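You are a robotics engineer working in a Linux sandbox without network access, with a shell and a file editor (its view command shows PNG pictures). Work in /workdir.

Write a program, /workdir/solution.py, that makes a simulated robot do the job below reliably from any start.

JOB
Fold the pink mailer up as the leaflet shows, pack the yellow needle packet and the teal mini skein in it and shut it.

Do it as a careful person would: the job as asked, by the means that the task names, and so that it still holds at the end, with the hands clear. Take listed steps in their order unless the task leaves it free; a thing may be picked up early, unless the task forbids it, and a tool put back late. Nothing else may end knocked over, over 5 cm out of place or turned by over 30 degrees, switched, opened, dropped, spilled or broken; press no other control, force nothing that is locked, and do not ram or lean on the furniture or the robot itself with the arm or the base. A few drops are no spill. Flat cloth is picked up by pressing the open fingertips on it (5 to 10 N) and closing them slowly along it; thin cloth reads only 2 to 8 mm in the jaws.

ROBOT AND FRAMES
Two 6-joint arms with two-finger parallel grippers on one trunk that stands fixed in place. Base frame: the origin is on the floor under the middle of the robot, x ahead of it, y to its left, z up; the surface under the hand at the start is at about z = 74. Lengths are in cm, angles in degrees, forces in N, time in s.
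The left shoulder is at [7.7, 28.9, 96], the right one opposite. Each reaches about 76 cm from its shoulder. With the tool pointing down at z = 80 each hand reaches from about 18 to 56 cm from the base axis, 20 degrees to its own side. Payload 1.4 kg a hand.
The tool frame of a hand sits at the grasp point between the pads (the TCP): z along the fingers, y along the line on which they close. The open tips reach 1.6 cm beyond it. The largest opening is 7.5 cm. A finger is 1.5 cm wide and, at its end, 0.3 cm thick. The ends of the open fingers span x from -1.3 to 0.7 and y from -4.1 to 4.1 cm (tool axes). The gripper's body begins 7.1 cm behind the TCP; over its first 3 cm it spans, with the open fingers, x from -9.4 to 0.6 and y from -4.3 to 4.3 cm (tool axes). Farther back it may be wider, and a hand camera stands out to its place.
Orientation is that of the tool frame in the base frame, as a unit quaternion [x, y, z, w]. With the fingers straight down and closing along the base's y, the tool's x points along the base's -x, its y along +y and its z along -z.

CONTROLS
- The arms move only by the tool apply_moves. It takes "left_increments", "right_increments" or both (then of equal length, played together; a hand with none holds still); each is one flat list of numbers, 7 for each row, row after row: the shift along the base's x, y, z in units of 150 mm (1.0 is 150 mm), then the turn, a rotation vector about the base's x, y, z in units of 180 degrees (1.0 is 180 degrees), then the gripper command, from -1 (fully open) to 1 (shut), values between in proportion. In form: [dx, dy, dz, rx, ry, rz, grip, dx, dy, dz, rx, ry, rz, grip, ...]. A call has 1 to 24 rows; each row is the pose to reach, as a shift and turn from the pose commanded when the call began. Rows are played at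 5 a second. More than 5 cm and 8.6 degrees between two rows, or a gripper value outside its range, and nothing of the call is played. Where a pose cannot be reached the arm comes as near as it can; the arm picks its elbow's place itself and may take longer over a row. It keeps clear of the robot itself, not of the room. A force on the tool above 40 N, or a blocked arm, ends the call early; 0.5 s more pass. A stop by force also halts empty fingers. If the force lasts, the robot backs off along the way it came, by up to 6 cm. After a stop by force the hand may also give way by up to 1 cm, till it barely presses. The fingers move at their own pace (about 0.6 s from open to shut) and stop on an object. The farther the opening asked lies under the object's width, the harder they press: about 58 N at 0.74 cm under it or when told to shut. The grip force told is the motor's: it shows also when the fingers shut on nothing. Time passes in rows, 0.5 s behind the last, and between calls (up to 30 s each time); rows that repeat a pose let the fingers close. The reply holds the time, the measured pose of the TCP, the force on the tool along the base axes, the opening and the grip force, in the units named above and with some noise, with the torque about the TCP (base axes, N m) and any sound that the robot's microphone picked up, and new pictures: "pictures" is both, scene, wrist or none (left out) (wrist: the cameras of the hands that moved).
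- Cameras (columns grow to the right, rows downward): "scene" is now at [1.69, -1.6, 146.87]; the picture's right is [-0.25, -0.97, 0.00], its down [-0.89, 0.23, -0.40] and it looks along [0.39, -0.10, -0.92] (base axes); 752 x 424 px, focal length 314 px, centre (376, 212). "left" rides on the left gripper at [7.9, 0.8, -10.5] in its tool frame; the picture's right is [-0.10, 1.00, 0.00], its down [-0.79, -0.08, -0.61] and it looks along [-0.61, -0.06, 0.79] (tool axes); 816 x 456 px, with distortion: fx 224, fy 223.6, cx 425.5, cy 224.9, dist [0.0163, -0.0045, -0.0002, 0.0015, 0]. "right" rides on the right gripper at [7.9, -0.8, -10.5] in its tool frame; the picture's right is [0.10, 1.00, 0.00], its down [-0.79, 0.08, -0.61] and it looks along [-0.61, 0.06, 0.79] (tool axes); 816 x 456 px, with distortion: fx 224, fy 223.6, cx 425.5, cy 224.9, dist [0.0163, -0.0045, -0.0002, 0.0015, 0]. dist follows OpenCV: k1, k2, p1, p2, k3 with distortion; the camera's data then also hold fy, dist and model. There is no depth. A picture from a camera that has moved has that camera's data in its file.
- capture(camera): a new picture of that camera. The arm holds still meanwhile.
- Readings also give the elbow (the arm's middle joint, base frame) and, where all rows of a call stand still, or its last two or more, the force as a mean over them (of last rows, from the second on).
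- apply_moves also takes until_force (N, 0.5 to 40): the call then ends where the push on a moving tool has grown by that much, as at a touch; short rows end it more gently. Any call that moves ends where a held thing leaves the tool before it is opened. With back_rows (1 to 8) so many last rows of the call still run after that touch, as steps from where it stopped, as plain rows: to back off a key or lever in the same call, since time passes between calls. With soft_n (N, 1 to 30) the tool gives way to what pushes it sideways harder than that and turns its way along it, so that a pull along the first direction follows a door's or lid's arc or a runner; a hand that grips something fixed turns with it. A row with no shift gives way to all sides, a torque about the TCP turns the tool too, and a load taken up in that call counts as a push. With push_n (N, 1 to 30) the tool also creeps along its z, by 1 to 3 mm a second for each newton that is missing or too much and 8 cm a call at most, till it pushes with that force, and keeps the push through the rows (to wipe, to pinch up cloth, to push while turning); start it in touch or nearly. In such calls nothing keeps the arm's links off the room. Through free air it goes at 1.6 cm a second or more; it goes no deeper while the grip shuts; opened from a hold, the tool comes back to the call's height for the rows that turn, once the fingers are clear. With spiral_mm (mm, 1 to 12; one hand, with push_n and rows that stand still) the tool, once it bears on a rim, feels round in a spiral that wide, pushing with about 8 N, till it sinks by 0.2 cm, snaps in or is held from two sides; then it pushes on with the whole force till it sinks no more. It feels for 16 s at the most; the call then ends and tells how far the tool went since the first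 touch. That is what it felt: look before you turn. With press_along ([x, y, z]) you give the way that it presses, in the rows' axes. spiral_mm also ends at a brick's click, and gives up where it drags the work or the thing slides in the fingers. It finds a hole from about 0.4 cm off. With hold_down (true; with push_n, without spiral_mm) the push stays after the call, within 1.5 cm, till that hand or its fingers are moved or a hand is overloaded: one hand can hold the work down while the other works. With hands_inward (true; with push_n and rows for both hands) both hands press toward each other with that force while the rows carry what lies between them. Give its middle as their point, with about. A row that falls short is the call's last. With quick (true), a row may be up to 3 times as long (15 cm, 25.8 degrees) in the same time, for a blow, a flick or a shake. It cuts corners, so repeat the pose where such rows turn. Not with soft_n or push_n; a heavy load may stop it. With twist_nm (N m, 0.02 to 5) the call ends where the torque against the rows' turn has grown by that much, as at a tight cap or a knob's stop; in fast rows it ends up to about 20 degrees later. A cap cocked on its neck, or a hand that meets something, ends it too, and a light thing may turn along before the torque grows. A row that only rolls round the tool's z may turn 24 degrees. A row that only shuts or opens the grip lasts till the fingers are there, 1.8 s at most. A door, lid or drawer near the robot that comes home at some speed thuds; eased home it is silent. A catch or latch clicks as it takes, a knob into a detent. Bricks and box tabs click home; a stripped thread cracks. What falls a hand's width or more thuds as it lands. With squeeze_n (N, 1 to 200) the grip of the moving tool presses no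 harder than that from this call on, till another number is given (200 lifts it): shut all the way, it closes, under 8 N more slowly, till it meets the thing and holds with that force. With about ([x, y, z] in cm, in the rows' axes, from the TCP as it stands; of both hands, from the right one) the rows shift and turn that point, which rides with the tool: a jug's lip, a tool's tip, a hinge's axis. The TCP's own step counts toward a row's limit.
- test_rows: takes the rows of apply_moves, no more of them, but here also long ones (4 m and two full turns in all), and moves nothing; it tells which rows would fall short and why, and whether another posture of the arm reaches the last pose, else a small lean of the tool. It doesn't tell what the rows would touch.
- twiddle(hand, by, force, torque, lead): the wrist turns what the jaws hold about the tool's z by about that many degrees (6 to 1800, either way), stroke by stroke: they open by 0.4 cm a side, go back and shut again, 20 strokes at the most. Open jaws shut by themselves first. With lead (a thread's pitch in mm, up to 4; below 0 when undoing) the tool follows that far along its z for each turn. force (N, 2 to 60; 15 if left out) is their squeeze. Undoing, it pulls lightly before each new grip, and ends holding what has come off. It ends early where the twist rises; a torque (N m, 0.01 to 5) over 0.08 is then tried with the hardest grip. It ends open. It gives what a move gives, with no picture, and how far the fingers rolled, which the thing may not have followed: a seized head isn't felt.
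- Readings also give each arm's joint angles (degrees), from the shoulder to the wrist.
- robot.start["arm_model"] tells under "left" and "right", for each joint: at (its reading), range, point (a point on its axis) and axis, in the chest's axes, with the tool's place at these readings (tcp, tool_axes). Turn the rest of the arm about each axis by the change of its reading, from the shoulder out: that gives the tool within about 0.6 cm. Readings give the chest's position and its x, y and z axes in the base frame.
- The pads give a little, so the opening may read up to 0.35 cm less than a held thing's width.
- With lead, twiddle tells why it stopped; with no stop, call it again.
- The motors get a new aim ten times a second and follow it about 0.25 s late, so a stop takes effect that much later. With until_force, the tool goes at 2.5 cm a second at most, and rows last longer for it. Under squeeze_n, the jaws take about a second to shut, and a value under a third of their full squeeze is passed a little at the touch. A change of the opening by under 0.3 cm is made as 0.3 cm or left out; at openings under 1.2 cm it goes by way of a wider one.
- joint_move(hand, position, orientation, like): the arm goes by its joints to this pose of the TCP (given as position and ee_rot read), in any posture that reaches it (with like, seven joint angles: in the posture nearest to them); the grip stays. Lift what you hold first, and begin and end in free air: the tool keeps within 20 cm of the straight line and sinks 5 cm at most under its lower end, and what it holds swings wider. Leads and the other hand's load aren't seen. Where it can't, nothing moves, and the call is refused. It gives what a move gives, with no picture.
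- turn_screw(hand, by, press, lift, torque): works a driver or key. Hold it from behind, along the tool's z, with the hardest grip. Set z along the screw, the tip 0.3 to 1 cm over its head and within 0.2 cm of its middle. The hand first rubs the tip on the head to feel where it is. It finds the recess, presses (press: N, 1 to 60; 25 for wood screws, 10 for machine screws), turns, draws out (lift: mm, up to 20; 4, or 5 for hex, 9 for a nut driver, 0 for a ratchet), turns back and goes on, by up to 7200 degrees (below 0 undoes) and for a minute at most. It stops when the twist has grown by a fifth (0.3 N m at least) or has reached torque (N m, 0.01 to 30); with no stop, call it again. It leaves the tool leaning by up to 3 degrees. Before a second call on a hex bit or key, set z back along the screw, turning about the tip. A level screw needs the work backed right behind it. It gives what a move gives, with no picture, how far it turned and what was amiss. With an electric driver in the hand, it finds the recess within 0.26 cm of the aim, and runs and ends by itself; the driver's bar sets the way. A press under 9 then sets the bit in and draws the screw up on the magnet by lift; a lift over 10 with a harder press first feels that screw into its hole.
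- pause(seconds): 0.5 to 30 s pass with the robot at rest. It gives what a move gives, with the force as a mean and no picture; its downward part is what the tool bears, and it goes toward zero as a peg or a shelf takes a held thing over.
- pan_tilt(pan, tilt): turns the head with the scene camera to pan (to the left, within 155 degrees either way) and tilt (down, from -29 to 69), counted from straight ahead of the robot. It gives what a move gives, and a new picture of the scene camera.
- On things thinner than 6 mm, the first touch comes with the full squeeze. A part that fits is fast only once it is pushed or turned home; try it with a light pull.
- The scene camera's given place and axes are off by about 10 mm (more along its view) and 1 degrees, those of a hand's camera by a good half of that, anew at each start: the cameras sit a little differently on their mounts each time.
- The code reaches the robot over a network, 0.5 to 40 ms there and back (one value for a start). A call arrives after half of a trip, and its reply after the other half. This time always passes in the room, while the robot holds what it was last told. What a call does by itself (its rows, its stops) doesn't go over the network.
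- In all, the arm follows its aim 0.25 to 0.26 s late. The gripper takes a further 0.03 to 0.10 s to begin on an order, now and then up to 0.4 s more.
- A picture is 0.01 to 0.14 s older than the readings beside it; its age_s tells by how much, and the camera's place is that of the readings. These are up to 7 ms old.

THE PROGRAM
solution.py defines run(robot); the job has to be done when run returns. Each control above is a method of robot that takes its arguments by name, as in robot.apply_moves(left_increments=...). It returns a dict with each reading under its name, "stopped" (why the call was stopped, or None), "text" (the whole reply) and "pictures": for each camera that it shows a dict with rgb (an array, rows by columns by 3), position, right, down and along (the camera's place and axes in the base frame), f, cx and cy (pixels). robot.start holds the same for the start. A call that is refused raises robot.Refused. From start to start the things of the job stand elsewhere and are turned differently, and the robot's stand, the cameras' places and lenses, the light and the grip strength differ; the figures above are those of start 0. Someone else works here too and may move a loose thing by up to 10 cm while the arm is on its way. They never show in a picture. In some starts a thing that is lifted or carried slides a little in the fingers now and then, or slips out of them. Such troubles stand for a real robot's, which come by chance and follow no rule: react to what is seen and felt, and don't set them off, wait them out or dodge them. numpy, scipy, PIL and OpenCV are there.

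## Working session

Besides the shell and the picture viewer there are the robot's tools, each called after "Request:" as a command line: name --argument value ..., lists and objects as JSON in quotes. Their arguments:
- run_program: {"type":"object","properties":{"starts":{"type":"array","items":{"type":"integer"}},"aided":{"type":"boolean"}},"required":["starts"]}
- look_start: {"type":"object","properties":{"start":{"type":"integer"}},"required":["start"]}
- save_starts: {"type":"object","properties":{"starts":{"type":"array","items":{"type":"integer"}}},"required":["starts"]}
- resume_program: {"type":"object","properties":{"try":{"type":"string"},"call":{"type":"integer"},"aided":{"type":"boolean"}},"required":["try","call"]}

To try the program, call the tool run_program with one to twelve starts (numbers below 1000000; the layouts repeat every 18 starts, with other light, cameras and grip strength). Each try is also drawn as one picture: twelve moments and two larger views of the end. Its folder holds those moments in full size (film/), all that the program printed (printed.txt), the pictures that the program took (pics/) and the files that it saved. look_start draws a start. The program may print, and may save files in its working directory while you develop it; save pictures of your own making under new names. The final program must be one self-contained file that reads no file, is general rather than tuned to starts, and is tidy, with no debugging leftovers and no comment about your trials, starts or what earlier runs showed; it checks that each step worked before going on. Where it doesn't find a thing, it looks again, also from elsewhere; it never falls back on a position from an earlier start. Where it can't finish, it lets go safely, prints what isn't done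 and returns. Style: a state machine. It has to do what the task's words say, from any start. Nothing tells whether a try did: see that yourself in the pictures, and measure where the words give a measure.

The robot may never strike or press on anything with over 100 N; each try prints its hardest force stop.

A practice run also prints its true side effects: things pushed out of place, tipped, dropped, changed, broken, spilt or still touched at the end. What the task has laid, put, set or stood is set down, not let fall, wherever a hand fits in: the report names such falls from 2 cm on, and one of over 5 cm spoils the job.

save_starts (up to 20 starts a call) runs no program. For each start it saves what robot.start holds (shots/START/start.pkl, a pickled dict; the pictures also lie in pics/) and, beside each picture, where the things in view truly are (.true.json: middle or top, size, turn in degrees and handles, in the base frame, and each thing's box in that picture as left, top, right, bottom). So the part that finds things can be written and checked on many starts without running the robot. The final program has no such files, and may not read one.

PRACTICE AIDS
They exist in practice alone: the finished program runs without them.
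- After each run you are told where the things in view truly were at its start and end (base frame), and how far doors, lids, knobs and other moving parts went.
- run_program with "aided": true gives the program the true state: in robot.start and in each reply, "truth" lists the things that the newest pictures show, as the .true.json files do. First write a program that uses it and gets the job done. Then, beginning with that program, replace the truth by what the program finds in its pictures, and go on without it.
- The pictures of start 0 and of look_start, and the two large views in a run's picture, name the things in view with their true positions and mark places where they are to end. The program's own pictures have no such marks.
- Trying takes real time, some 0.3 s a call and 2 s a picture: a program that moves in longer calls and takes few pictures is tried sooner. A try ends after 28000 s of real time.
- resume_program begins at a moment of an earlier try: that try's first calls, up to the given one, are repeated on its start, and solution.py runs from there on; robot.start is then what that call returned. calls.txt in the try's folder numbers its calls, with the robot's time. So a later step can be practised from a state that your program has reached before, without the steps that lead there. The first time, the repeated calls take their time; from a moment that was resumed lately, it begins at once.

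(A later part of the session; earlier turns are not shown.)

Request:
run_program --starts '[91,92,93,94,95,96,97,98,99,100]' --aided true

```text
start 91: the program ran to its end; ended at 1040 s after 495 calls; force stops 1, the hardest at 40 N; side effects: none; picture: runs/140_start91/film.png
truly, at the start (base frame, cm): pink mailer middle [26.3, -0.5, 74.1], turned -117.0 degrees; yellow needle packet middle [25.5, -37.2, 74.8], turned 64.0 degrees; pink mailer inside top [26.7, -0.7, 74.3], turned -117.0 degrees; teal mini skein middle [29.9, 27.1, 75.7], turned -49.0 degrees; pink mailer right outer wall middle [20.6, -11.6, 74.1], turned to -0.0 degrees (shut 90.0, open 0.0); pink mailer right back ear middle [29.0, -14.9, 74.1], turned to 0.0 degrees (shut 90.0, open 0.0); pink mailer right wall top middle [19.1, -14.7, 74.1], turned to 0.0 degrees (shut 90.0, open 0.0); pink mailer left outer wall middle [32.0, 10.6, 74.1], turned to -0.0 degrees (shut 90.0, open 0.0); pink mailer left front ear middle [23.7, 13.9, 74.1], turned to -0.0 degrees (shut 90.0, open 0.0); pink mailer front wall middle [18.3, 3.6, 74.1], turned to 0.0 degrees (shut 90.0, open 0.0); pink mailer right inner wall middle [17.5, -17.8, 74.1], turned to 0.0 degrees (shut 90.0, open 0.0); pink mailer left wall top middle [33.6, 13.7, 74.1], turned to 0.0 degrees (shut 90.0, open 0.0); pink mailer back wall middle [34.4, -4.6, 74.1], turned to -0.0 degrees (shut 90.0, open 0.0); pink mailer right front ear middle [13.1, -6.8, 74.1], turned to -0.0 degrees (shut 90.0, open 0.0); pink mailer left back ear middle [39.6, 5.8, 74.1], turned to 0.0 degrees (shut 90.0, open 0.0); pink mailer left inner wall middle [35.2, 16.8, 74.1], turned to 0.0 degrees (shut 90.0, open 0.0)
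truly, at the end (base frame, cm): pink mailer right wall top middle [37.0, -8.9, 80.5], turned to 90.1 degrees (shut 90.0, open 0.0); pink mailer left wall top middle [36.8, 9.1, 80.5], turned to 90.3 degrees (shut 90.0, open 0.0); pink mailer right outer wall middle [37.0, -9.2, 77.3], turned to 89.6 degrees (shut 90.0, open 0.0); pink mailer left outer wall middle [36.8, 9.5, 77.3], turned to 89.6 degrees (shut 90.0, open 0.0); pink mailer right inner wall middle [37.0, -8.5, 77.3], turned to 89.2 degrees (shut 90.0, open 0.0); pink mailer right lid wing middle [37.1, -7.9, 77.9], turned to 94.7 degrees (shut 90.0, open 0.0); pink mailer left inner wall middle [36.8, 8.8, 77.3], turned to 89.0 degrees (shut 90.0, open 0.0); pink mailer left lid wing middle [36.9, 8.1, 77.9], turned to 95.7 degrees (shut 90.0, open 0.0); pink mailer lid middle [37.0, 0.1, 80.2], turned to 91.5 degrees (shut 90.0, open 0.0); pink mailer front wall middle [31.0, 0.1, 77.3], turned to 89.4 degrees (shut 90.0, open 0.0); pink mailer tuck flap middle [31.3, 0.1, 77.2], turned to 88.1 degrees (shut 90.0, open 0.0); pink mailer back wall middle [42.8, 0.2, 77.3], turned to 90.8 degrees (shut 90.0, open 0.0); mailer leaflet middle [71.4, 7.7, 87.3], turned -86.0 degrees
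truly, parts that move: pink mailer right outer wall turns from 90 (shut) to 0 (open) degrees: -0 at the start, -0.2 to 91 on the way, 89.6 at the end; pink mailer right back ear turns from 90 (shut) to 0 (open) degrees: 0 at the start, -8.9 to 139.9 on the way, 89.5 at the end; pink mailer right wall top turns from 90 (shut) to 0 (open) degrees: 0 at the start, -1.3 to 91.3 on the way, 90.1 at the end; pink mailer left outer wall turns from 90 (shut) to 0 (open) degrees: -0 at the start, -0.3 to 90.4 on the way, 89.6 at the end; pink mailer left front ear turns from 90 (shut) to 0 (open) degrees: -0 at the start, -12.6 to 143.4 on the way, 89.5 at the end; pink mailer front wall turns from 90 (shut) to 0 (open) degrees: 0 at the start, 0 to 140.9 on the way, 89.4 at the end; pink mailer right inner wall turns from 90 (shut) to 0 (open) degrees: 0 at the start, 0 to 111.7 on the way, 89.2 at the end; pink mailer left wall top turns from 90 (shut) to 0 (open) degrees: 0 at the start, 0 to 98.4 on the way, 90.3 at the end
roll_side left was cut short: stopped in row 5 (left hand): the force on the tool passed its limit at 40 N (the readings
Done: the mailer is folded, packed and shut.

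start 92: the program ran to its end; ended at 1158 s after 594 calls; force stops 0; side effects: none; picture: runs/140_start92/film.png
truly, at the start (base frame, cm): pink mailer middle [41.0, -11.4, 74.1], turned 11.0 degrees; yellow needle packet middle [42.4, -32.3, 74.8], turned 80.0 degrees; pink mailer inside top [40.9, -11.0, 74.3], turned 11.0 degrees; teal mini skein middle [51.5, 20.5, 75.7], turned -47.0 degrees; pink mailer front wall middle [42.7, -20.3, 74.1], turned to 0.0 degrees (shut 90.0, open 0.0); pink mailer left front ear middle [31.3, -22.4, 74.1], turned to -0.0 degrees (shut 90.0, open 0.0); pink mailer left outer wall middle [28.7, -13.8, 74.1], turned to -0.0 degrees (shut 90.0, open 0.0); pink mailer left wall top middle [25.3, -14.5, 74.1], turned to 0.0 degrees (shut 90.0, open 0.0); pink mailer left lid wing middle [27.1, 4.2, 74.1], turned to 0.0 degrees (shut 90.0, open 0.0); pink mailer left inner wall middle [21.9, -15.1, 74.1], turned to 0.0 degrees (shut 90.0, open 0.0); pink mailer right front ear middle [54.1, -17.9, 74.1], turned to -0.0 degrees (shut 90.0, open 0.0); pink mailer left back ear middle [27.8, -4.9, 74.1], turned to 0.0 degrees (shut 90.0, open 0.0); pink mailer lid middle [37.5, 6.2, 74.1], turned to -0.0 degrees (shut 90.0, open 0.0); pink mailer tuck flap middle [35.9, 14.6, 74.1], turned to -0.0 degrees (shut 90.0, open 0.0); pink mailer back wall middle [39.2, -2.5, 74.1], turned to -0.0 degrees (shut 90.0, open 0.0); pink mailer right outer wall middle [53.2, -9.0, 74.1], turned to -0.0 degrees (shut 90.0, open 0.0)
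truly, at the end (base frame, cm): pink mailer left wall top middle [36.8, 9.3, 80.5], turned to 90.4 degrees (shut 90.0, open 0.0); pink mailer right wall top middle [36.9, -8.8, 80.5], turned to 89.3 degrees (shut 90.0, open 0.0); pink mailer left outer wall middle [36.7, 9.6, 77.3], turned to 89.6 degrees (shut 90.0, open 0.0); pink mailer right outer wall middle [36.9, -9.1, 77.3], turned to 89.6 degrees (shut 90.0, open 0.0); pink mailer left inner wall middle [36.8, 8.9, 77.3], turned to 89.0 degrees (shut 90.0, open 0.0); pink mailer left lid wing middle [36.9, 8.3, 77.9], turned to 92.7 degrees (shut 90.0, open 0.0); pink mailer right inner wall middle [36.9, -8.4, 77.4], turned to 90.1 degrees (shut 90.0, open 0.0); pink mailer right lid wing middle [37.0, -7.8, 77.9], turned to 94.6 degrees (shut 90.0, open 0.0); pink mailer lid middle [36.9, 0.2, 80.2], turned to 91.5 degrees (shut 90.0, open 0.0); pink mailer front wall middle [30.9, 0.2, 77.3], turned to 89.4 degrees (shut 90.0, open 0.0); pink mailer tuck flap middle [31.2, 0.2, 77.2], turned to 88.1 degrees (shut 90.0, open 0.0)
truly, parts that move: pink mailer front wall turns from 90 (shut) to 0 (open) degrees: 0 at the start, 0 to 140.4 on the way, 89.4 at the end; pink mailer left front ear turns from 90 (shut) to 0 (open) degrees: -0 at the start, -11.5 to 141 on the way, 89.5 at the end; pink mailer left outer wall turns from 90 (shut) to 0 (open) degrees: -0 at the start, -1.7 to 89.9 on the way, 89.6 at the end; pink mailer left wall top turns from 90 (shut) to 0 (open) degrees: 0 at the start, -4.2 to 98.2 on the way, 90.4 at the end; pink mailer left lid wing turns from 90 (shut) to 0 (open) degrees: 0 at the start, 0 to 159.1 on the way, 92.7 at the end; pink mailer left inner wall turns from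 90 (shut) to 0 (open) degrees: 0 at the start, 0 to 108.9 on the way, 89 at the end; pink mailer right front ear turns from 90 (shut) to 0 (open) degrees: -0 at the start, -11.5 to 145.8 on the way, 89.5 at the end; pink mailer left back ear turns from 90 (shut) to 0 (open) degrees: 0 at the start, -1.1 to 140.4 on the way, 89.5 at the end
pack packet was cut short: stopped in row 14 (right hand): the held thing left the tool; the commanded pose is now th
Done: the mailer is folded, packed and shut.

start 93: the program ran to its end; ended at 1038 s after 490 calls; force stops 0; side effects: none; picture: runs/140_start93/film.png
truly, at the start (base frame, cm): pink mailer middle [33.8, 5.9, 74.1], turned -65.0 degrees; yellow needle packet middle [36.6, -28.6, 74.8], turned 156.0 degrees; pink mailer inside top [34.2, 6.1, 74.3], turned -65.0 degrees; teal mini skein middle [24.3, 29.6, 75.7], turned 22.0 degrees; pink mailer left back ear middle [36.9, 20.2, 74.1], turned to 0.0 degrees (shut 90.0, open 0.0); pink mailer left outer wall middle [28.5, 17.2, 74.1], turned to -0.0 degrees (shut 90.0, open 0.0); pink mailer left wall top middle [27.0, 20.4, 74.1], turned to 0.0 degrees (shut 90.0, open 0.0); pink mailer left inner wall middle [25.5, 23.5, 74.1], turned to 0.0 degrees (shut 90.0, open 0.0); pink mailer left lid wing middle [45.6, 23.1, 74.1], turned to 0.0 degrees (shut 90.0, open 0.0); pink mailer back wall middle [42.0, 9.7, 74.1], turned to -0.0 degrees (shut 90.0, open 0.0); pink mailer left front ear middle [20.8, 12.6, 74.1], turned to -0.0 degrees (shut 90.0, open 0.0); pink mailer right front ear middle [30.7, -8.4, 74.1], turned to -0.0 degrees (shut 90.0, open 0.0); pink mailer lid middle [50.0, 13.5, 74.1], turned to -0.0 degrees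 (shut 90.0, open 0.0); pink mailer front wall middle [25.6, 2.1, 74.1], turned to 0.0 degrees (shut 90.0, open 0.0); pink mailer right outer wall middle [39.1, -5.4, 74.1], turned to -0.0 degrees (shut 90.0, open 0.0); pink mailer right wall top middle [40.6, -8.6, 74.1], turned to 0.0 degrees (shut 90.0, open 0.0)
truly, at the end (base frame, cm): pink mailer right wall top middle [36.5, -8.2, 80.5], turned to 88.8 degrees (shut 90.0, open 0.0); pink mailer left wall top middle [37.2, 9.9, 80.4], turned to 90.8 degrees (shut 90.0, open 0.0); pink mailer right outer wall middle [36.5, -8.5, 77.3], turned to 89.6 degrees (shut 90.0, open 0.0); pink mailer right inner wall middle [36.5, -7.8, 77.4], turned to 90.5 degrees (shut 90.0, open 0.0); pink mailer left outer wall middle [37.2, 10.2, 77.3], turned to 89.6 degrees (shut 90.0, open 0.0); pink mailer right lid wing middle [36.7, -7.2, 77.9], turned to 94.2 degrees (shut 90.0, open 0.0); pink mailer left lid wing middle [37.2, 8.9, 77.9], turned to 92.2 degrees (shut 90.0, open 0.0); pink mailer left inner wall middle [37.1, 9.5, 77.3], turned to 88.6 degrees (shut 90.0, open 0.0); pink mailer lid middle [36.9, 0.8, 80.2], turned to 91.5 degrees (shut 90.0, open 0.0); pink mailer front wall middle [30.9, 1.0, 77.3], turned to 89.4 degrees (shut 90.0, open 0.0); pink mailer tuck flap middle [31.2, 1.0, 77.2], turned to 88.1 degrees (shut 90.0, open 0.0); pink mailer back wall middle [42.7, 0.6, 77.3], turned to 90.8 degrees (shut 90.0, open 0.0)
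truly, parts that move: pink mailer left back ear turns from 90 (shut) to 0 (open) degrees: 0 at the start, -1 to 137 on the way, 89.5 at the end; pink mailer left outer wall turns from 90 (shut) to 0 (open) degrees: -0 at the start, -0.2 to 90.3 on the way, 89.6 at the end; pink mailer left wall top turns from 90 (shut) to 0 (open) degrees: 0 at the start, 0 to 98.5 on the way, 90.8 at the end; pink mailer left inner wall turns from 90 (shut) to 0 (open) degrees: 0 at the start, 0 to 110.8 on the way, 88.6 at the end; pink mailer left lid wing turns from 90 (shut) to 0 (open) degrees: 0 at the start, 0 to 160.1 on the way, 92.2 at the end; pink mailer back wall turns from 90 (shut) to 0 (open) degrees: -0 at the start, -0.1 to 141.6 on the way, 90.8 at the end; pink mailer left front ear turns from 90 (shut) to 0 (open) degrees: -0 at the start, -4.3 to 140.7 on the way, 89.5 at the end; pink mailer right front ear turns from 90 (shut) to 0 (open) degrees: -0 at the start, -4.3 to 145.2 on the way, 89.5 at the end
Done: the mailer is folded, packed and shut.

start 94: the program ran to its end; ended at 1261 s after 624 calls; force stops 5, the hardest at 40 N; side effects: none; picture: runs/140_start94/film.png
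truly, at the start (base frame, cm): pink mailer middle [29.6, 8.3, 74.1], turned -76.0 degrees; yellow needle packet middle [27.3, -31.0, 74.8], turned -89.0 degrees; pink mailer inside top [30.0, 8.4, 74.3], turned -76.0 degrees; teal mini skein middle [34.8, 32.9, 75.7], turned 11.0 degrees; pink mailer left back ear middle [35.5, 21.7, 74.1], turned to 0.0 degrees (shut 90.0, open 0.0); pink mailer left wall top middle [25.8, 23.9, 74.1], turned to 0.0 degrees (shut 90.0, open 0.0); pink mailer left outer wall middle [26.7, 20.5, 74.1], turned to -0.0 degrees (shut 90.0, open 0.0); pink mailer left inner wall middle [25.0, 27.2, 74.1], turned to 0.0 degrees (shut 90.0, open 0.0); pink mailer left lid wing middle [44.6, 22.8, 74.1], turned to 0.0 degrees (shut 90.0, open 0.0); pink mailer left front ear middle [18.2, 17.5, 74.1], turned to -0.0 degrees (shut 90.0, open 0.0); pink mailer back wall middle [38.4, 10.5, 74.1], turned to -0.0 degrees (shut 90.0, open 0.0); pink mailer right front ear middle [23.7, -5.0, 74.1], turned to -0.0 degrees (shut 90.0, open 0.0); pink mailer right outer wall middle [32.6, -3.8, 74.1], turned to -0.0 degrees (shut 90.0, open 0.0); pink mailer right wall top middle [33.4, -7.2, 74.1], turned to 0.0 degrees (shut 90.0, open 0.0); pink mailer right inner wall middle [34.2, -10.5, 74.1], turned to 0.0 degrees (shut 90.0, open 0.0); pink mailer lid middle [47.1, 12.6, 74.1], turned to -0.0 degrees (shut 90.0, open 0.0)
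truly, at the end (base frame, cm): pink mailer right wall top middle [36.6, -8.6, 80.5], turned to 87.3 degrees (shut 90.0, open 0.0); pink mailer left wall top middle [37.3, 9.4, 80.4], turned to 91.1 degrees (shut 90.0, open 0.0); pink mailer right outer wall middle [36.6, -9.0, 77.3], turned to 89.6 degrees (shut 90.0, open 0.0); pink mailer right inner wall middle [36.6, -8.2, 77.4], turned to 92.0 degrees (shut 90.0, open 0.0); pink mailer left outer wall middle [37.3, 9.7, 77.3], turned to 89.6 degrees (shut 90.0, open 0.0); pink mailer right lid wing middle [36.8, -7.6, 77.9], turned to 94.3 degrees (shut 90.0, open 0.0); pink mailer left lid wing middle [37.4, 8.5, 77.9], turned to 92.3 degrees (shut 90.0, open 0.0); pink mailer left inner wall middle [37.3, 9.0, 77.3], turned to 88.2 degrees (shut 90.0, open 0.0); pink mailer lid middle [37.0, 0.4, 80.2], turned to 91.5 degrees (shut 90.0, open 0.0); pink mailer front wall middle [31.0, 0.6, 77.3], turned to 89.4 degrees (shut 90.0, open 0.0); pink mailer tuck flap middle [31.3, 0.6, 77.2], turned to 88.1 degrees (shut 90.0, open 0.0); mailer leaflet middle [72.6, 3.4, 87.3], turned -99.0 degrees
truly, parts that move: pink mailer left back ear turns from 90 (shut) to 0 (open) degrees: 0 at the start, -1.1 to 137.8 on the way, 89.5 at the end; pink mailer left wall top turns from 90 (shut) to 0 (open) degrees: 0 at the start, -1.3 to 98.2 on the way, 91.1 at the end; pink mailer left outer wall turns from 90 (shut) to 0 (open) degrees: -0 at the start, -0.2 to 90.3 on the way, 89.6 at the end; pink mailer left inner wall turns from 90 (shut) to 0 (open) degrees: 0 at the start, -0.3 to 106.8 on the way, 88.2 at the end; pink mailer left lid wing turns from 90 (shut) to 0 (open) degrees: 0 at the start, 0 to 159.5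 on the way, 92.3 at the end; pink mailer left front ear turns from 90 (shut) to 0 (open) degrees: -0 at the start, -13.7 to 140.2 on the way, 89.5 at the end; pink mailer back wall turns from 90 (shut) to 0 (open) degrees: -0 at the start, -0.1 to 141.7 on the way, 90.8 at the end; pink mailer right front ear turns from 90 (shut) to 0 (open) degrees: -0 at the start, -13.7 to 145.3 on the way, 89.5 at the end
lift_edge right was cut short: stopped in row 2 (right hand): the force on the tool passed its limit at 40 N (the reading
roll_side right was cut short: stopped in row 6 (right hand): the force on the tool passed its limit at 40 N (the reading
roll_side right was cut short: stopped in row 3 (right hand): the force on the tool passed its limit at 40 N (the reading
roll_side right was cut short: stopped in row 3 (right hand): the force on the tool passed its limit at 40 N (the reading
roll_side right was cut short: stopped in row 3 (right hand): the force on the tool passed its limit at 40 N (the reading
Done: the mailer is folded, packed and shut.

start 95: the program ran to its end; ended at 1129 s after 531 calls; force stops 1, the hardest at 40 N; side effects: none; picture: runs/140_start95/film.png
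truly, at the start (base frame, cm): pink mailer middle [42.8, 6.5, 74.1], turned -79.0 degrees; yellow needle packet middle [42.2, -33.4, 74.8], turned -81.0 degrees; pink mailer inside top [43.2, 6.6, 74.3], turned -79.0 degrees; teal mini skein middle [39.0, 33.6, 75.7], turned -26.0 degrees; pink mailer right front ear middle [36.2, -6.6, 74.1], turned to -0.0 degrees (shut 90.0, open 0.0); pink mailer right wall top middle [45.8, -9.2, 74.1], turned to 0.0 degrees (shut 90.0, open 0.0); pink mailer right outer wall middle [45.2, -5.8, 74.1], turned to -0.0 degrees (shut 90.0, open 0.0); pink mailer right inner wall middle [46.5, -12.6, 74.1], turned to 0.0 degrees (shut 90.0, open 0.0); pink mailer front wall middle [34.0, 4.8, 74.1], turned to 0.0 degrees (shut 90.0, open 0.0); pink mailer right back ear middle [53.8, -3.3, 74.1], turned to 0.0 degrees (shut 90.0, open 0.0); pink mailer left front ear middle [31.9, 16.2, 74.1], turned to -0.0 degrees (shut 90.0, open 0.0); pink mailer back wall middle [51.7, 8.2, 74.1], turned to -0.0 degrees (shut 90.0, open 0.0); pink mailer left outer wall middle [40.5, 18.8, 74.1], turned to -0.0 degrees (shut 90.0, open 0.0); pink mailer left inner wall middle [39.2, 25.6, 74.1], turned to 0.0 degrees (shut 90.0, open 0.0); pink mailer right lid wing middle [62.5, -0.5, 74.1], turned to 0.0 degrees (shut 90.0, open 0.0); pink mailer left wall top middle [39.8, 22.2, 74.1], turned to 0.0 degrees (shut 90.0, open 0.0)
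truly, at the end (base frame, cm): pink mailer right wall top middle [36.6, -10.2, 80.5], turned to 89.7 degrees (shut 90.0, open 0.0); pink mailer left wall top middle [37.5, 7.8, 80.5], turned to 90.3 degrees (shut 90.0, open 0.0); pink mailer right outer wall middle [36.6, -10.5, 77.3], turned to 89.6 degrees (shut 90.0, open 0.0); pink mailer right inner wall middle [36.6, -9.8, 77.4], turned to 89.6 degrees (shut 90.0, open 0.0); pink mailer right lid wing middle [36.8, -9.2, 77.9], turned to 93.6 degrees (shut 90.0, open 0.0); pink mailer left outer wall middle [37.5, 8.2, 77.3], turned to 89.6 degrees (shut 90.0, open 0.0); pink mailer left inner wall middle [37.5, 7.5, 77.3], turned to 89.0 degrees (shut 90.0, open 0.0); pink mailer left lid wing middle [37.6, 6.9, 77.9], turned to 94.0 degrees (shut 90.0, open 0.0); pink mailer lid middle [37.1, -1.2, 80.2], turned to 91.5 degrees (shut 90.0, open 0.0); pink mailer front wall middle [31.1, -0.9, 77.3], turned to 89.4 degrees (shut 90.0, open 0.0); pink mailer tuck flap middle [31.5, -0.9, 77.2], turned to 88.1 degrees (shut 90.0, open 0.0); pink mailer back wall middle [42.9, -1.5, 77.3], turned to 90.8 degrees (shut 90.0, open 0.0)
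truly, parts that move: pink mailer right front ear turns from 90 (shut) to 0 (open) degrees: -0 at the start, -20.1 to 144.6 on the way, 89.5 at the end; pink mailer right wall top turns from 90 (shut) to 0 (open) degrees: 0 at the start, -1.5 to 91.4 on the way, 89.7 at the end; pink mailer right outer wall turns from 90 (shut) to 0 (open) degrees: -0 at the start, -0.2 to 90.3 on the way, 89.6 at the end; pink mailer right inner wall turns from 90 (shut) to 0 (open) degrees: 0 at the start, 0 to 112 on the way, 89.6 at the end; pink mailer front wall turns from 90 (shut) to 0 (open) degrees: 0 at the start, 0 to 143.5 on the way, 89.4 at the end; pink mailer right back ear turns from 90 (shut) to 0 (open) degrees: 0 at the start, -12.8 to 139.6 on the way, 89.5 at the end; pink mailer left front ear turns from 90 (shut) to 0 (open) degrees: -0 at the start, -20.1 to 141.9 on the way, 89.5 at the end; pink mailer back wall turns from 90 (shut) to 0 (open) degrees: -0 at the start, -0.1 to 142.3 on the way, 90.8 at the end
roll_side right was cut short: stopped in row 4 (left hand): the force on the tool passed its limit at 40 N (the readings
Done: the mailer is folded, packed and shut.

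start 96: the program ran to its end; ended at 1007 s after 476 calls; force stops 0; side effects: none; picture: runs/140_start96/film.png
truly, at the start (base frame, cm): pink mailer middle [42.3, -0.2, 74.1], turned -72.0 degrees; yellow needle packet middle [32.3, -41.0, 74.8], turned -42.0 degrees; pink mailer inside top [42.7, -0.1, 74.3], turned -72.0 degrees; teal mini skein middle [47.6, 26.1, 75.7], turned -33.0 degrees; pink mailer left front ear middle [30.3, 8.1, 74.1], turned to -0.0 degrees (shut 90.0, open 0.0); pink mailer right front ear middle [37.4, -14.0, 74.1], turned to -0.0 degrees (shut 90.0, open 0.0); pink mailer left outer wall middle [38.5, 11.7, 74.1], turned to -0.0 degrees (shut 90.0, open 0.0); pink mailer left wall top middle [37.4, 15.0, 74.1], turned to 0.0 degrees (shut 90.0, open 0.0); pink mailer left inner wall middle [36.4, 18.3, 74.1], turned to 0.0 degrees (shut 90.0, open 0.0); pink mailer right wall top middle [47.3, -15.4, 74.1], turned to 0.0 degrees (shut 90.0, open 0.0); pink mailer right outer wall middle [46.2, -12.1, 74.1], turned to -0.0 degrees (shut 90.0, open 0.0); pink mailer right inner wall middle [48.3, -18.7, 74.1], turned to 0.0 degrees (shut 90.0, open 0.0); pink mailer front wall middle [33.8, -3.0, 74.1], turned to 0.0 degrees (shut 90.0, open 0.0); pink mailer left back ear middle [47.3, 13.6, 74.1], turned to 0.0 degrees (shut 90.0, open 0.0); pink mailer back wall middle [51.0, 2.6, 74.1], turned to -0.0 degrees (shut 90.0, open 0.0); pink mailer right back ear middle [54.4, -8.5, 74.1], turned to 0.0 degrees (shut 90.0, open 0.0)
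truly, at the end (base frame, cm): pink mailer right wall top middle [37.4, -8.5, 80.5], turned to 89.2 degrees (shut 90.0, open 0.0); pink mailer left wall top middle [37.6, 9.5, 80.5], turned to 90.3 degrees (shut 90.0, open 0.0); pink mailer right outer wall middle [37.4, -8.9, 77.3], turned to 89.6 degrees (shut 90.0, open 0.0); pink mailer left outer wall middle [37.6, 9.9, 77.3], turned to 89.6 degrees (shut 90.0, open 0.0); pink mailer right inner wall middle [37.4, -8.1, 77.4], turned to 90.1 degrees (shut 90.0, open 0.0); pink mailer right lid wing middle [37.5, -7.6, 77.9], turned to 93.5 degrees (shut 90.0, open 0.0); pink mailer left inner wall middle [37.6, 9.1, 77.3], turned to 89.0 degrees (shut 90.0, open 0.0); pink mailer left lid wing middle [37.7, 8.6, 77.9], turned to 93.1 degrees (shut 90.0, open 0.0); pink mailer lid middle [37.6, 0.5, 80.2], turned to 91.5 degrees (shut 90.0, open 0.0); pink mailer front wall middle [31.6, 0.6, 77.3], turned to 89.4 degrees (shut 90.0, open 0.0); pink mailer tuck flap middle [31.9, 0.5, 77.2], turned to 88.1 degrees (shut 90.0, open 0.0); pink mailer back wall middle [43.4, 0.5, 77.3], turned to 90.8 degrees (shut 90.0, open 0.0)
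truly, parts that move: pink mailer left front ear turns from 90 (shut) to 0 (open) degrees: -0 at the start, -14.2 to 142.1 on the way, 89.5 at the end; pink mailer right front ear turns from 90 (shut) to 0 (open) degrees: -0 at the start, -14.2 to 143.3 on the way, 89.5 at the end; pink mailer left outer wall turns from 90 (shut) to 0 (open) degrees: -0 at the start, -0.2 to 90.3 on the way, 89.6 at the end; pink mailer left wall top turns from 90 (shut) to 0 (open) degrees: 0 at the start, -1.9 to 98.8 on the way, 90.3 at the end; pink mailer left inner wall turns from 90 (shut) to 0 (open) degrees: 0 at the start, -0.1 to 110.7 on the way, 89 at the end; pink mailer right wall top turns from 90 (shut) to 0 (open) degrees: 0 at the start, -1.8 to 91.1 on the way, 89.2 at the end; pink mailer right outer wall turns from 90 (shut) to 0 (open) degrees: -0 at the start, -0.3 to 90.1 on the way, 89.6 at the end; pink mailer right inner wall turns from 90 (shut) to 0 (open) degrees: 0 at the start, 0 to 112.2 on the way, 90.1 at the end
Done: the mailer is folded, packed and shut.

start 97: the program ran to its end; ended at 1113 s after 543 calls; force stops 1, the hardest at 40 N; side effects: none; picture: runs/140_start97/film.png
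truly, at the start (base frame, cm): pink mailer middle [40.5, -11.2, 74.1], turned -17.0 degrees; yellow needle packet middle [40.0, -31.7, 74.8], turned 141.0 degrees; pink mailer inside top [40.6, -10.8, 74.3], turned -17.0 degrees; teal mini skein middle [43.9, 28.1, 75.7], turned 6.0 degrees; pink mailer left lid wing middle [35.5, 9.1, 74.1], turned to 0.0 degrees (shut 90.0, open 0.0); pink mailer front wall middle [37.9, -19.8, 74.1], turned to 0.0 degrees (shut 90.0, open 0.0); pink mailer left front ear middle [26.8, -16.4, 74.1], turned to -0.0 degrees (shut 90.0, open 0.0); pink mailer left back ear middle [31.9, 0.7, 74.1], turned to 0.0 degrees (shut 90.0, open 0.0); pink mailer lid middle [45.6, 6.0, 74.1], turned to -0.0 degrees (shut 90.0, open 0.0); pink mailer left outer wall middle [28.5, -7.6, 74.1], turned to -0.0 degrees (shut 90.0, open 0.0); pink mailer right front ear middle [49.1, -23.1, 74.1], turned to -0.0 degrees (shut 90.0, open 0.0); pink mailer tuck flap middle [48.0, 14.2, 74.1], turned to -0.0 degrees (shut 90.0, open 0.0); pink mailer left wall top middle [25.1, -6.6, 74.1], turned to 0.0 degrees (shut 90.0, open 0.0); pink mailer back wall middle [43.1, -2.5, 74.1], turned to -0.0 degrees (shut 90.0, open 0.0); pink mailer left inner wall middle [21.9, -5.7, 74.1], turned to 0.0 degrees (shut 90.0, open 0.0); pink mailer right outer wall middle [52.5, -14.8, 74.1], turned to -0.0 degrees (shut 90.0, open 0.0)
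truly, at the end (base frame, cm): pink mailer right wall top middle [36.1, -8.9, 80.5], turned to 88.7 degrees (shut 90.0, open 0.0); pink mailer left wall top middle [36.8, 9.1, 80.4], turned to 90.6 degrees (shut 90.0, open 0.0); pink mailer right outer wall middle [36.1, -9.2, 77.3], turned to 89.6 degrees (shut 90.0, open 0.0); pink mailer left outer wall middle [36.8, 9.4, 77.3], turned to 89.6 degrees (shut 90.0, open 0.0); pink mailer right inner wall middle [36.2, -8.5, 77.4], turned to 90.6 degrees (shut 90.0, open 0.0); pink mailer right lid wing middle [36.3, -7.9, 77.9], turned to 94.7 degrees (shut 90.0, open 0.0); pink mailer left inner wall middle [36.8, 8.7, 77.3], turned to 88.7 degrees (shut 90.0, open 0.0); pink mailer left lid wing middle [36.9, 8.1, 77.9], turned to 95.0 degrees (shut 90.0, open 0.0); pink mailer lid middle [36.5, 0.1, 80.2], turned to 91.5 degrees (shut 90.0, open 0.0); pink mailer front wall middle [30.5, 0.3, 77.3], turned to 89.4 degrees (shut 90.0, open 0.0); pink mailer tuck flap middle [30.9, 0.3, 77.2], turned to 88.1 degrees (shut 90.0, open 0.0); pink mailer back wall middle [42.3, -0.1, 77.3], turned to 90.8 degrees (shut 90.0, open 0.0)
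truly, parts that move: pink mailer left lid wing turns from 90 (shut) to 0 (open) degrees: 0 at the start, 0 to 158.9 on the way, 95 at the end; pink mailer front wall turns from 90 (shut) to 0 (open) degrees: 0 at the start, 0 to 142.3 on the way, 89.4 at the end; pink mailer left front ear turns from 90 (shut) to 0 (open) degrees: -0 at the start, -16.7 to 143.4 on the way, 89.5 at the end; pink mailer left back ear turns from 90 (shut) to 0 (open) degrees: 0 at the start, -1.2 to 141.2 on the way, 89.5 at the end; pink mailer lid turns from 90 (shut) to 0 (open) degrees: -0 at the start, -26 to 91.5 on the way, 91.5 at the end; pink mailer left outer wall turns from 90 (shut) to 0 (open) degrees: -0 at the start, -0.2 to 90.4 on the way, 89.6 at the end; pink mailer right front ear turns from 90 (shut) to 0 (open) degrees: -0 at the start, -16.7 to 144.1 on the way, 89.5 at the end; pink mailer tuck flap turns from 90 (shut) to 0 (open) degrees: -0 at the start, -2.6 to 117.2 on the way, 88.1 at the end
roll_side right was cut short: stopped in row 4 (left hand): the force on the tool passed its limit at 40 N (the readings
Done: the mailer is folded, packed and shut.

start 98: the program ran to its end; ended at 1030 s after 497 calls; force stops 0; side effects: none; picture: runs/140_start98/film.png
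truly, at the start (base frame, cm): pink mailer middle [37.1, -2.2, 74.1], turned -121.0 degrees; yellow needle packet middle [47.2, -37.4, 74.8], turned 99.0 degrees; pink mailer inside top [37.4, -2.5, 74.3], turned -121.0 degrees; teal mini skein middle [35.7, 25.6, 75.7], turned -24.0 degrees; pink mailer right outer wall middle [30.6, -12.9, 74.1], turned to -0.0 degrees (shut 90.0, open 0.0); pink mailer left front ear middle [35.5, 12.3, 74.1], turned to -0.0 degrees (shut 90.0, open 0.0); pink mailer right wall top middle [28.7, -15.9, 74.1], turned to 0.0 degrees (shut 90.0, open 0.0); pink mailer front wall middle [29.3, 2.4, 74.1], turned to 0.0 degrees (shut 90.0, open 0.0); pink mailer right inner wall middle [27.0, -18.8, 74.1], turned to 0.0 degrees (shut 90.0, open 0.0); pink mailer right front ear middle [23.4, -7.5, 74.1], turned to -0.0 degrees (shut 90.0, open 0.0); pink mailer right back ear middle [38.6, -16.8, 74.1], turned to 0.0 degrees (shut 90.0, open 0.0); pink mailer left outer wall middle [43.6, 8.4, 74.1], turned to -0.0 degrees (shut 90.0, open 0.0); pink mailer left wall top middle [45.4, 11.4, 74.1], turned to 0.0 degrees (shut 90.0, open 0.0); pink mailer left inner wall middle [47.1, 14.3, 74.1], turned to 0.0 degrees (shut 90.0, open 0.0); pink mailer back wall middle [44.8, -7.0, 74.1], turned to -0.0 degrees (shut 90.0, open 0.0); pink mailer left back ear middle [50.7, 3.0, 74.1], turned to 0.0 degrees (shut 90.0, open 0.0)
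truly, at the end (base frame, cm): pink mailer right wall top middle [37.7, -8.6, 80.5], turned to 89.0 degrees (shut 90.0, open 0.0); pink mailer left wall top middle [38.0, 9.4, 80.4], turned to 90.9 degrees (shut 90.0, open 0.0); pink mailer right outer wall middle [37.7, -9.0, 77.3], turned to 89.6 degrees (shut 90.0, open 0.0); pink mailer left outer wall middle [38.0, 9.7, 77.3], turned to 89.6 degrees (shut 90.0, open 0.0); pink mailer right inner wall middle [37.7, -8.3, 77.4], turned to 90.4 degrees (shut 90.0, open 0.0); pink mailer right lid wing middle [37.8, -7.7, 77.9], turned to 92.8 degrees (shut 90.0, open 0.0); pink mailer left lid wing middle [38.0, 8.5, 77.9], turned to 92.7 degrees (shut 90.0, open 0.0); pink mailer left inner wall middle [37.9, 9.0, 77.3], turned to 88.4 degrees (shut 90.0, open 0.0); pink mailer lid middle [37.9, 0.4, 80.2], turned to 91.4 degrees (shut 90.0, open 0.0); pink mailer front wall middle [31.9, 0.5, 77.3], turned to 89.4 degrees (shut 90.0, open 0.0); pink mailer tuck flap middle [32.2, 0.5, 77.2], turned to 88.2 degrees (shut 90.0, open 0.0)
truly, parts that move: pink mailer right outer wall turns from 90 (shut) to 0 (open) degrees: -0 at the start, -0.2 to 90 on the way, 89.6 at the end; pink mailer left front ear turns from 90 (shut) to 0 (open) degrees: -0 at the start, -13.6 to 144.2 on the way, 89.5 at the end; pink mailer right wall top turns from 90 (shut) to 0 (open) degrees: 0 at the start, -1.2 to 90.7 on the way, 89 at the end; pink mailer front wall turns from 90 (shut) to 0 (open) degrees: 0 at the start, 0 to 141.4 on the way, 89.4 at the end; pink mailer right inner wall turns from 90 (shut) to 0 (open) degrees: 0 at the start, 0 to 112.5 on the way, 90.4 at the end; pink mailer right front ear turns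 from 90 (shut) to 0 (open) degrees: -0 at the start, -13.6 to 143.3 on the way, 89.5 at the end; pink mailer right back ear turns from 90 (shut) to 0 (open) degrees: 0 at the start, -9.8 to 138.5 on the way, 89.5 at the end; pink mailer left outer wall turns from 90 (shut) to 0 (open) degrees: -0 at the start, -0.2 to 90.2 on the way, 89.6 at the end
Done: the mailer is folded, packed and shut.

start 99: the program ran to its end; ended at 1024 s after 492 calls; force stops 0; side effects: none; picture: runs/140_start99/film.png
truly, at the start (base frame, cm): pink mailer middle [40.9, 14.4, 74.1], turned -106.0 degrees; yellow needle packet middle [25.2, -20.4, 74.8], turned -150.0 degrees; pink mailer inside top [41.3, 14.3, 74.3], turned -106.0 degrees; teal mini skein middle [53.7, 39.8, 75.7], turned -22.0 degrees; pink mailer right inner wall middle [35.4, -4.2, 74.1], turned to 0.0 degrees (shut 90.0, open 0.0); pink mailer right front ear middle [29.1, 5.8, 74.1], turned to -0.0 degrees (shut 90.0, open 0.0); pink mailer right wall top middle [36.4, -0.9, 74.1], turned to 0.0 degrees (shut 90.0, open 0.0); pink mailer right outer wall middle [37.4, 2.4, 74.1], turned to -0.0 degrees (shut 90.0, open 0.0); pink mailer right back ear middle [46.2, 0.8, 74.1], turned to 0.0 degrees (shut 90.0, open 0.0); pink mailer front wall middle [32.2, 17.0, 74.1], turned to 0.0 degrees (shut 90.0, open 0.0); pink mailer back wall middle [49.6, 11.9, 74.1], turned to -0.0 degrees (shut 90.0, open 0.0); pink mailer right lid wing middle [55.2, -0.8, 74.1], turned to 0.0 degrees (shut 90.0, open 0.0); pink mailer left front ear middle [35.6, 28.1, 74.1], turned to -0.0 degrees (shut 90.0, open 0.0); pink mailer lid middle [58.1, 9.4, 74.1], turned to -0.0 degrees (shut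 90.0, open 0.0); pink mailer left outer wall middle [44.4, 26.4, 74.1], turned to -0.0 degrees (shut 90.0, open 0.0); pink mailer left back ear middle [52.7, 23.1, 74.1], turned to 0.0 degrees (shut 90.0, open 0.0)
truly, at the end (base frame, cm): pink mailer right wall top middle [38.8, -8.8, 80.5], turned to 89.6 degrees (shut 90.0, open 0.0); pink mailer left wall top middle [38.2, 9.3, 80.4], turned to 90.6 degrees (shut 90.0, open 0.0); pink mailer right outer wall middle [38.8, -9.1, 77.3], turned to 89.6 degrees (shut 90.0, open 0.0); pink mailer left outer wall middle [38.2, 9.6, 77.3], turned to 89.6 degrees (shut 90.0, open 0.0); pink mailer right inner wall middle [38.8, -8.4, 77.4], turned to 89.7 degrees (shut 90.0, open 0.0); pink mailer right lid wing middle [38.8, -7.8, 77.9], turned to 93.9 degrees (shut 90.0, open 0.0); pink mailer left inner wall middle [38.2, 8.9, 77.3], turned to 88.8 degrees (shut 90.0, open 0.0); pink mailer left lid wing middle [38.3, 8.3, 77.9], turned to 92.8 degrees (shut 90.0, open 0.0); pink mailer lid middle [38.5, 0.2, 80.2], turned to 91.4 degrees (shut 90.0, open 0.0); pink mailer front wall middle [32.5, 0.0, 77.3], turned to 89.4 degrees (shut 90.0, open 0.0); pink mailer tuck flap middle [32.9, 0.1, 77.2], turned to 88.1 degrees (shut 90.0, open 0.0); pink mailer back wall middle [44.3, 0.4, 77.3], turned to 90.9 degrees (shut 90.0, open 0.0)
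truly, parts that move: pink mailer right inner wall turns from 90 (shut) to 0 (open) degrees: 0 at the start, -0.2 to 111.4 on the way, 89.7 at the end; pink mailer right front ear turns from 90 (shut) to 0 (open) degrees: -0 at the start, -10.6 to 142.3 on the way, 89.5 at the end; pink mailer right wall top turns from 90 (shut) to 0 (open) degrees: 0 at the start, -1.4 to 91.2 on the way, 89.6 at the end; pink mailer right outer wall turns from 90 (shut) to 0 (open) degrees: -0 at the start, -0.2 to 90.4 on the way, 89.6 at the end; pink mailer right back ear turns from 90 (shut) to 0 (open) degrees: 0 at the start, -11.8 to 139.3 on the way, 89.5 at the end; pink mailer front wall turns from 90 (shut) to 0 (open) degrees: 0 at the start, 0 to 140 on the way, 89.4 at the end; pink mailer back wall turns from 90 (shut) to 0 (open) degrees: -0 at the start, -0.1 to 142 on the way, 90.9 at the end; pink mailer right lid wing turns from 90 (shut) to 0 (open) degrees: 0 at the start, 0 to 162.5 on the way, 93.9 at the end
pack packet was cut short: the packet is no longer where it was
Done: the mailer is folded, packed and shut.

start 100: the program ran to its end; ended at 1054 s after 512 calls; force stops 0; side effects: none; picture: runs/140_start100/film.png
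truly, at the start (base frame, cm): pink mailer middle [44.5, 8.6, 74.1], turned -55.0 degrees; yellow needle packet middle [67.4, -16.7, 74.8], turned 169.0 degrees; pink mailer inside top [44.9, 8.8, 74.3], turned -55.0 degrees; teal mini skein middle [62.2, 34.1, 75.7], turned -27.0 degrees; pink mailer left inner wall middle [33.3, 24.4, 74.1], turned to 0.0 degrees (shut 90.0, open 0.0); pink mailer left wall top middle [35.3, 21.6, 74.1], turned to 0.0 degrees (shut 90.0, open 0.0); pink mailer left outer wall middle [37.3, 18.8, 74.1], turned to -0.0 degrees (shut 90.0, open 0.0); pink mailer left back ear middle [45.0, 23.2, 74.1], turned to 0.0 degrees (shut 90.0, open 0.0)
truly, at the end (base frame, cm): pink mailer right wall top middle [37.5, -8.2, 80.5], turned to 90.2 degrees (shut 90.0, open 0.0); pink mailer left wall top middle [37.4, 9.8, 80.4], turned to 90.7 degrees (shut 90.0, open 0.0); pink mailer right outer wall middle [37.5, -8.5, 77.3], turned to 89.6 degrees (shut 90.0, open 0.0); pink mailer right inner wall middle [37.5, -7.8, 77.3], turned to 89.1 degrees (shut 90.0, open 0.0); pink mailer left outer wall middle [37.4, 10.2, 77.3], turned to 89.6 degrees (shut 90.0, open 0.0); pink mailer right lid wing middle [37.6, -7.2, 77.9], turned to 94.9 degrees (shut 90.0, open 0.0); pink mailer left inner wall middle [37.4, 9.5, 77.3], turned to 88.6 degrees (shut 90.0, open 0.0); pink mailer left lid wing middle [37.5, 8.9, 77.9], turned to 94.0 degrees (shut 90.0, open 0.0); pink mailer lid middle [37.5, 0.8, 80.2], turned to 91.5 degrees (shut 90.0, open 0.0); pink mailer front wall middle [31.5, 0.8, 77.3], turned to 89.4 degrees (shut 90.0, open 0.0); pink mailer tuck flap middle [31.8, 0.8, 77.2], turned to 88.1 degrees (shut 90.0, open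 0.0); pink mailer back wall middle [43.3, 0.9, 77.3], turned to 90.8 degrees (shut 90.0, open 0.0)
truly, parts that move: pink mailer left inner wall turns from 90 (shut) to 0 (open) degrees: 0 at the start, 0 to 111.1 on the way, 88.6 at the end; pink mailer left wall top turns from 90 (shut) to 0 (open) degrees: 0 at the start, -1.2 to 98.4 on the way, 90.7 at the end; pink mailer left outer wall turns from 90 (shut) to 0 (open) degrees: -0 at the start, -0.4 to 90.1 on the way, 89.6 at the end; pink mailer left back ear turns from 90 (shut) to 0 (open) degrees: 0 at the start, -1.1 to 137.9 on the way, 89.5 at the end; pink mailer left front ear turns from 90 (shut) to 0 (open) degrees: -0 at the start, -13.9 to 144.5 on the way, 89.5 at the end; pink mailer left lid wing turns from 90 (shut) to 0 (open) degrees: 0 at the start, 0 to 161 on the way, 94 at the end; pink mailer back wall turns from 90 (shut) to 0 (open) degrees: -0 at the start, -0.1 to 141.3 on the way, 90.8 at the end; pink mailer lid turns from 90 (shut) to 0 (open) degrees: -0 at the start, -25.3 to 91.5 on the way, 91.5 at the end
park skein was cut short: the skein is no longer where it was
Done: the mailer is folded, packed and shut.
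```

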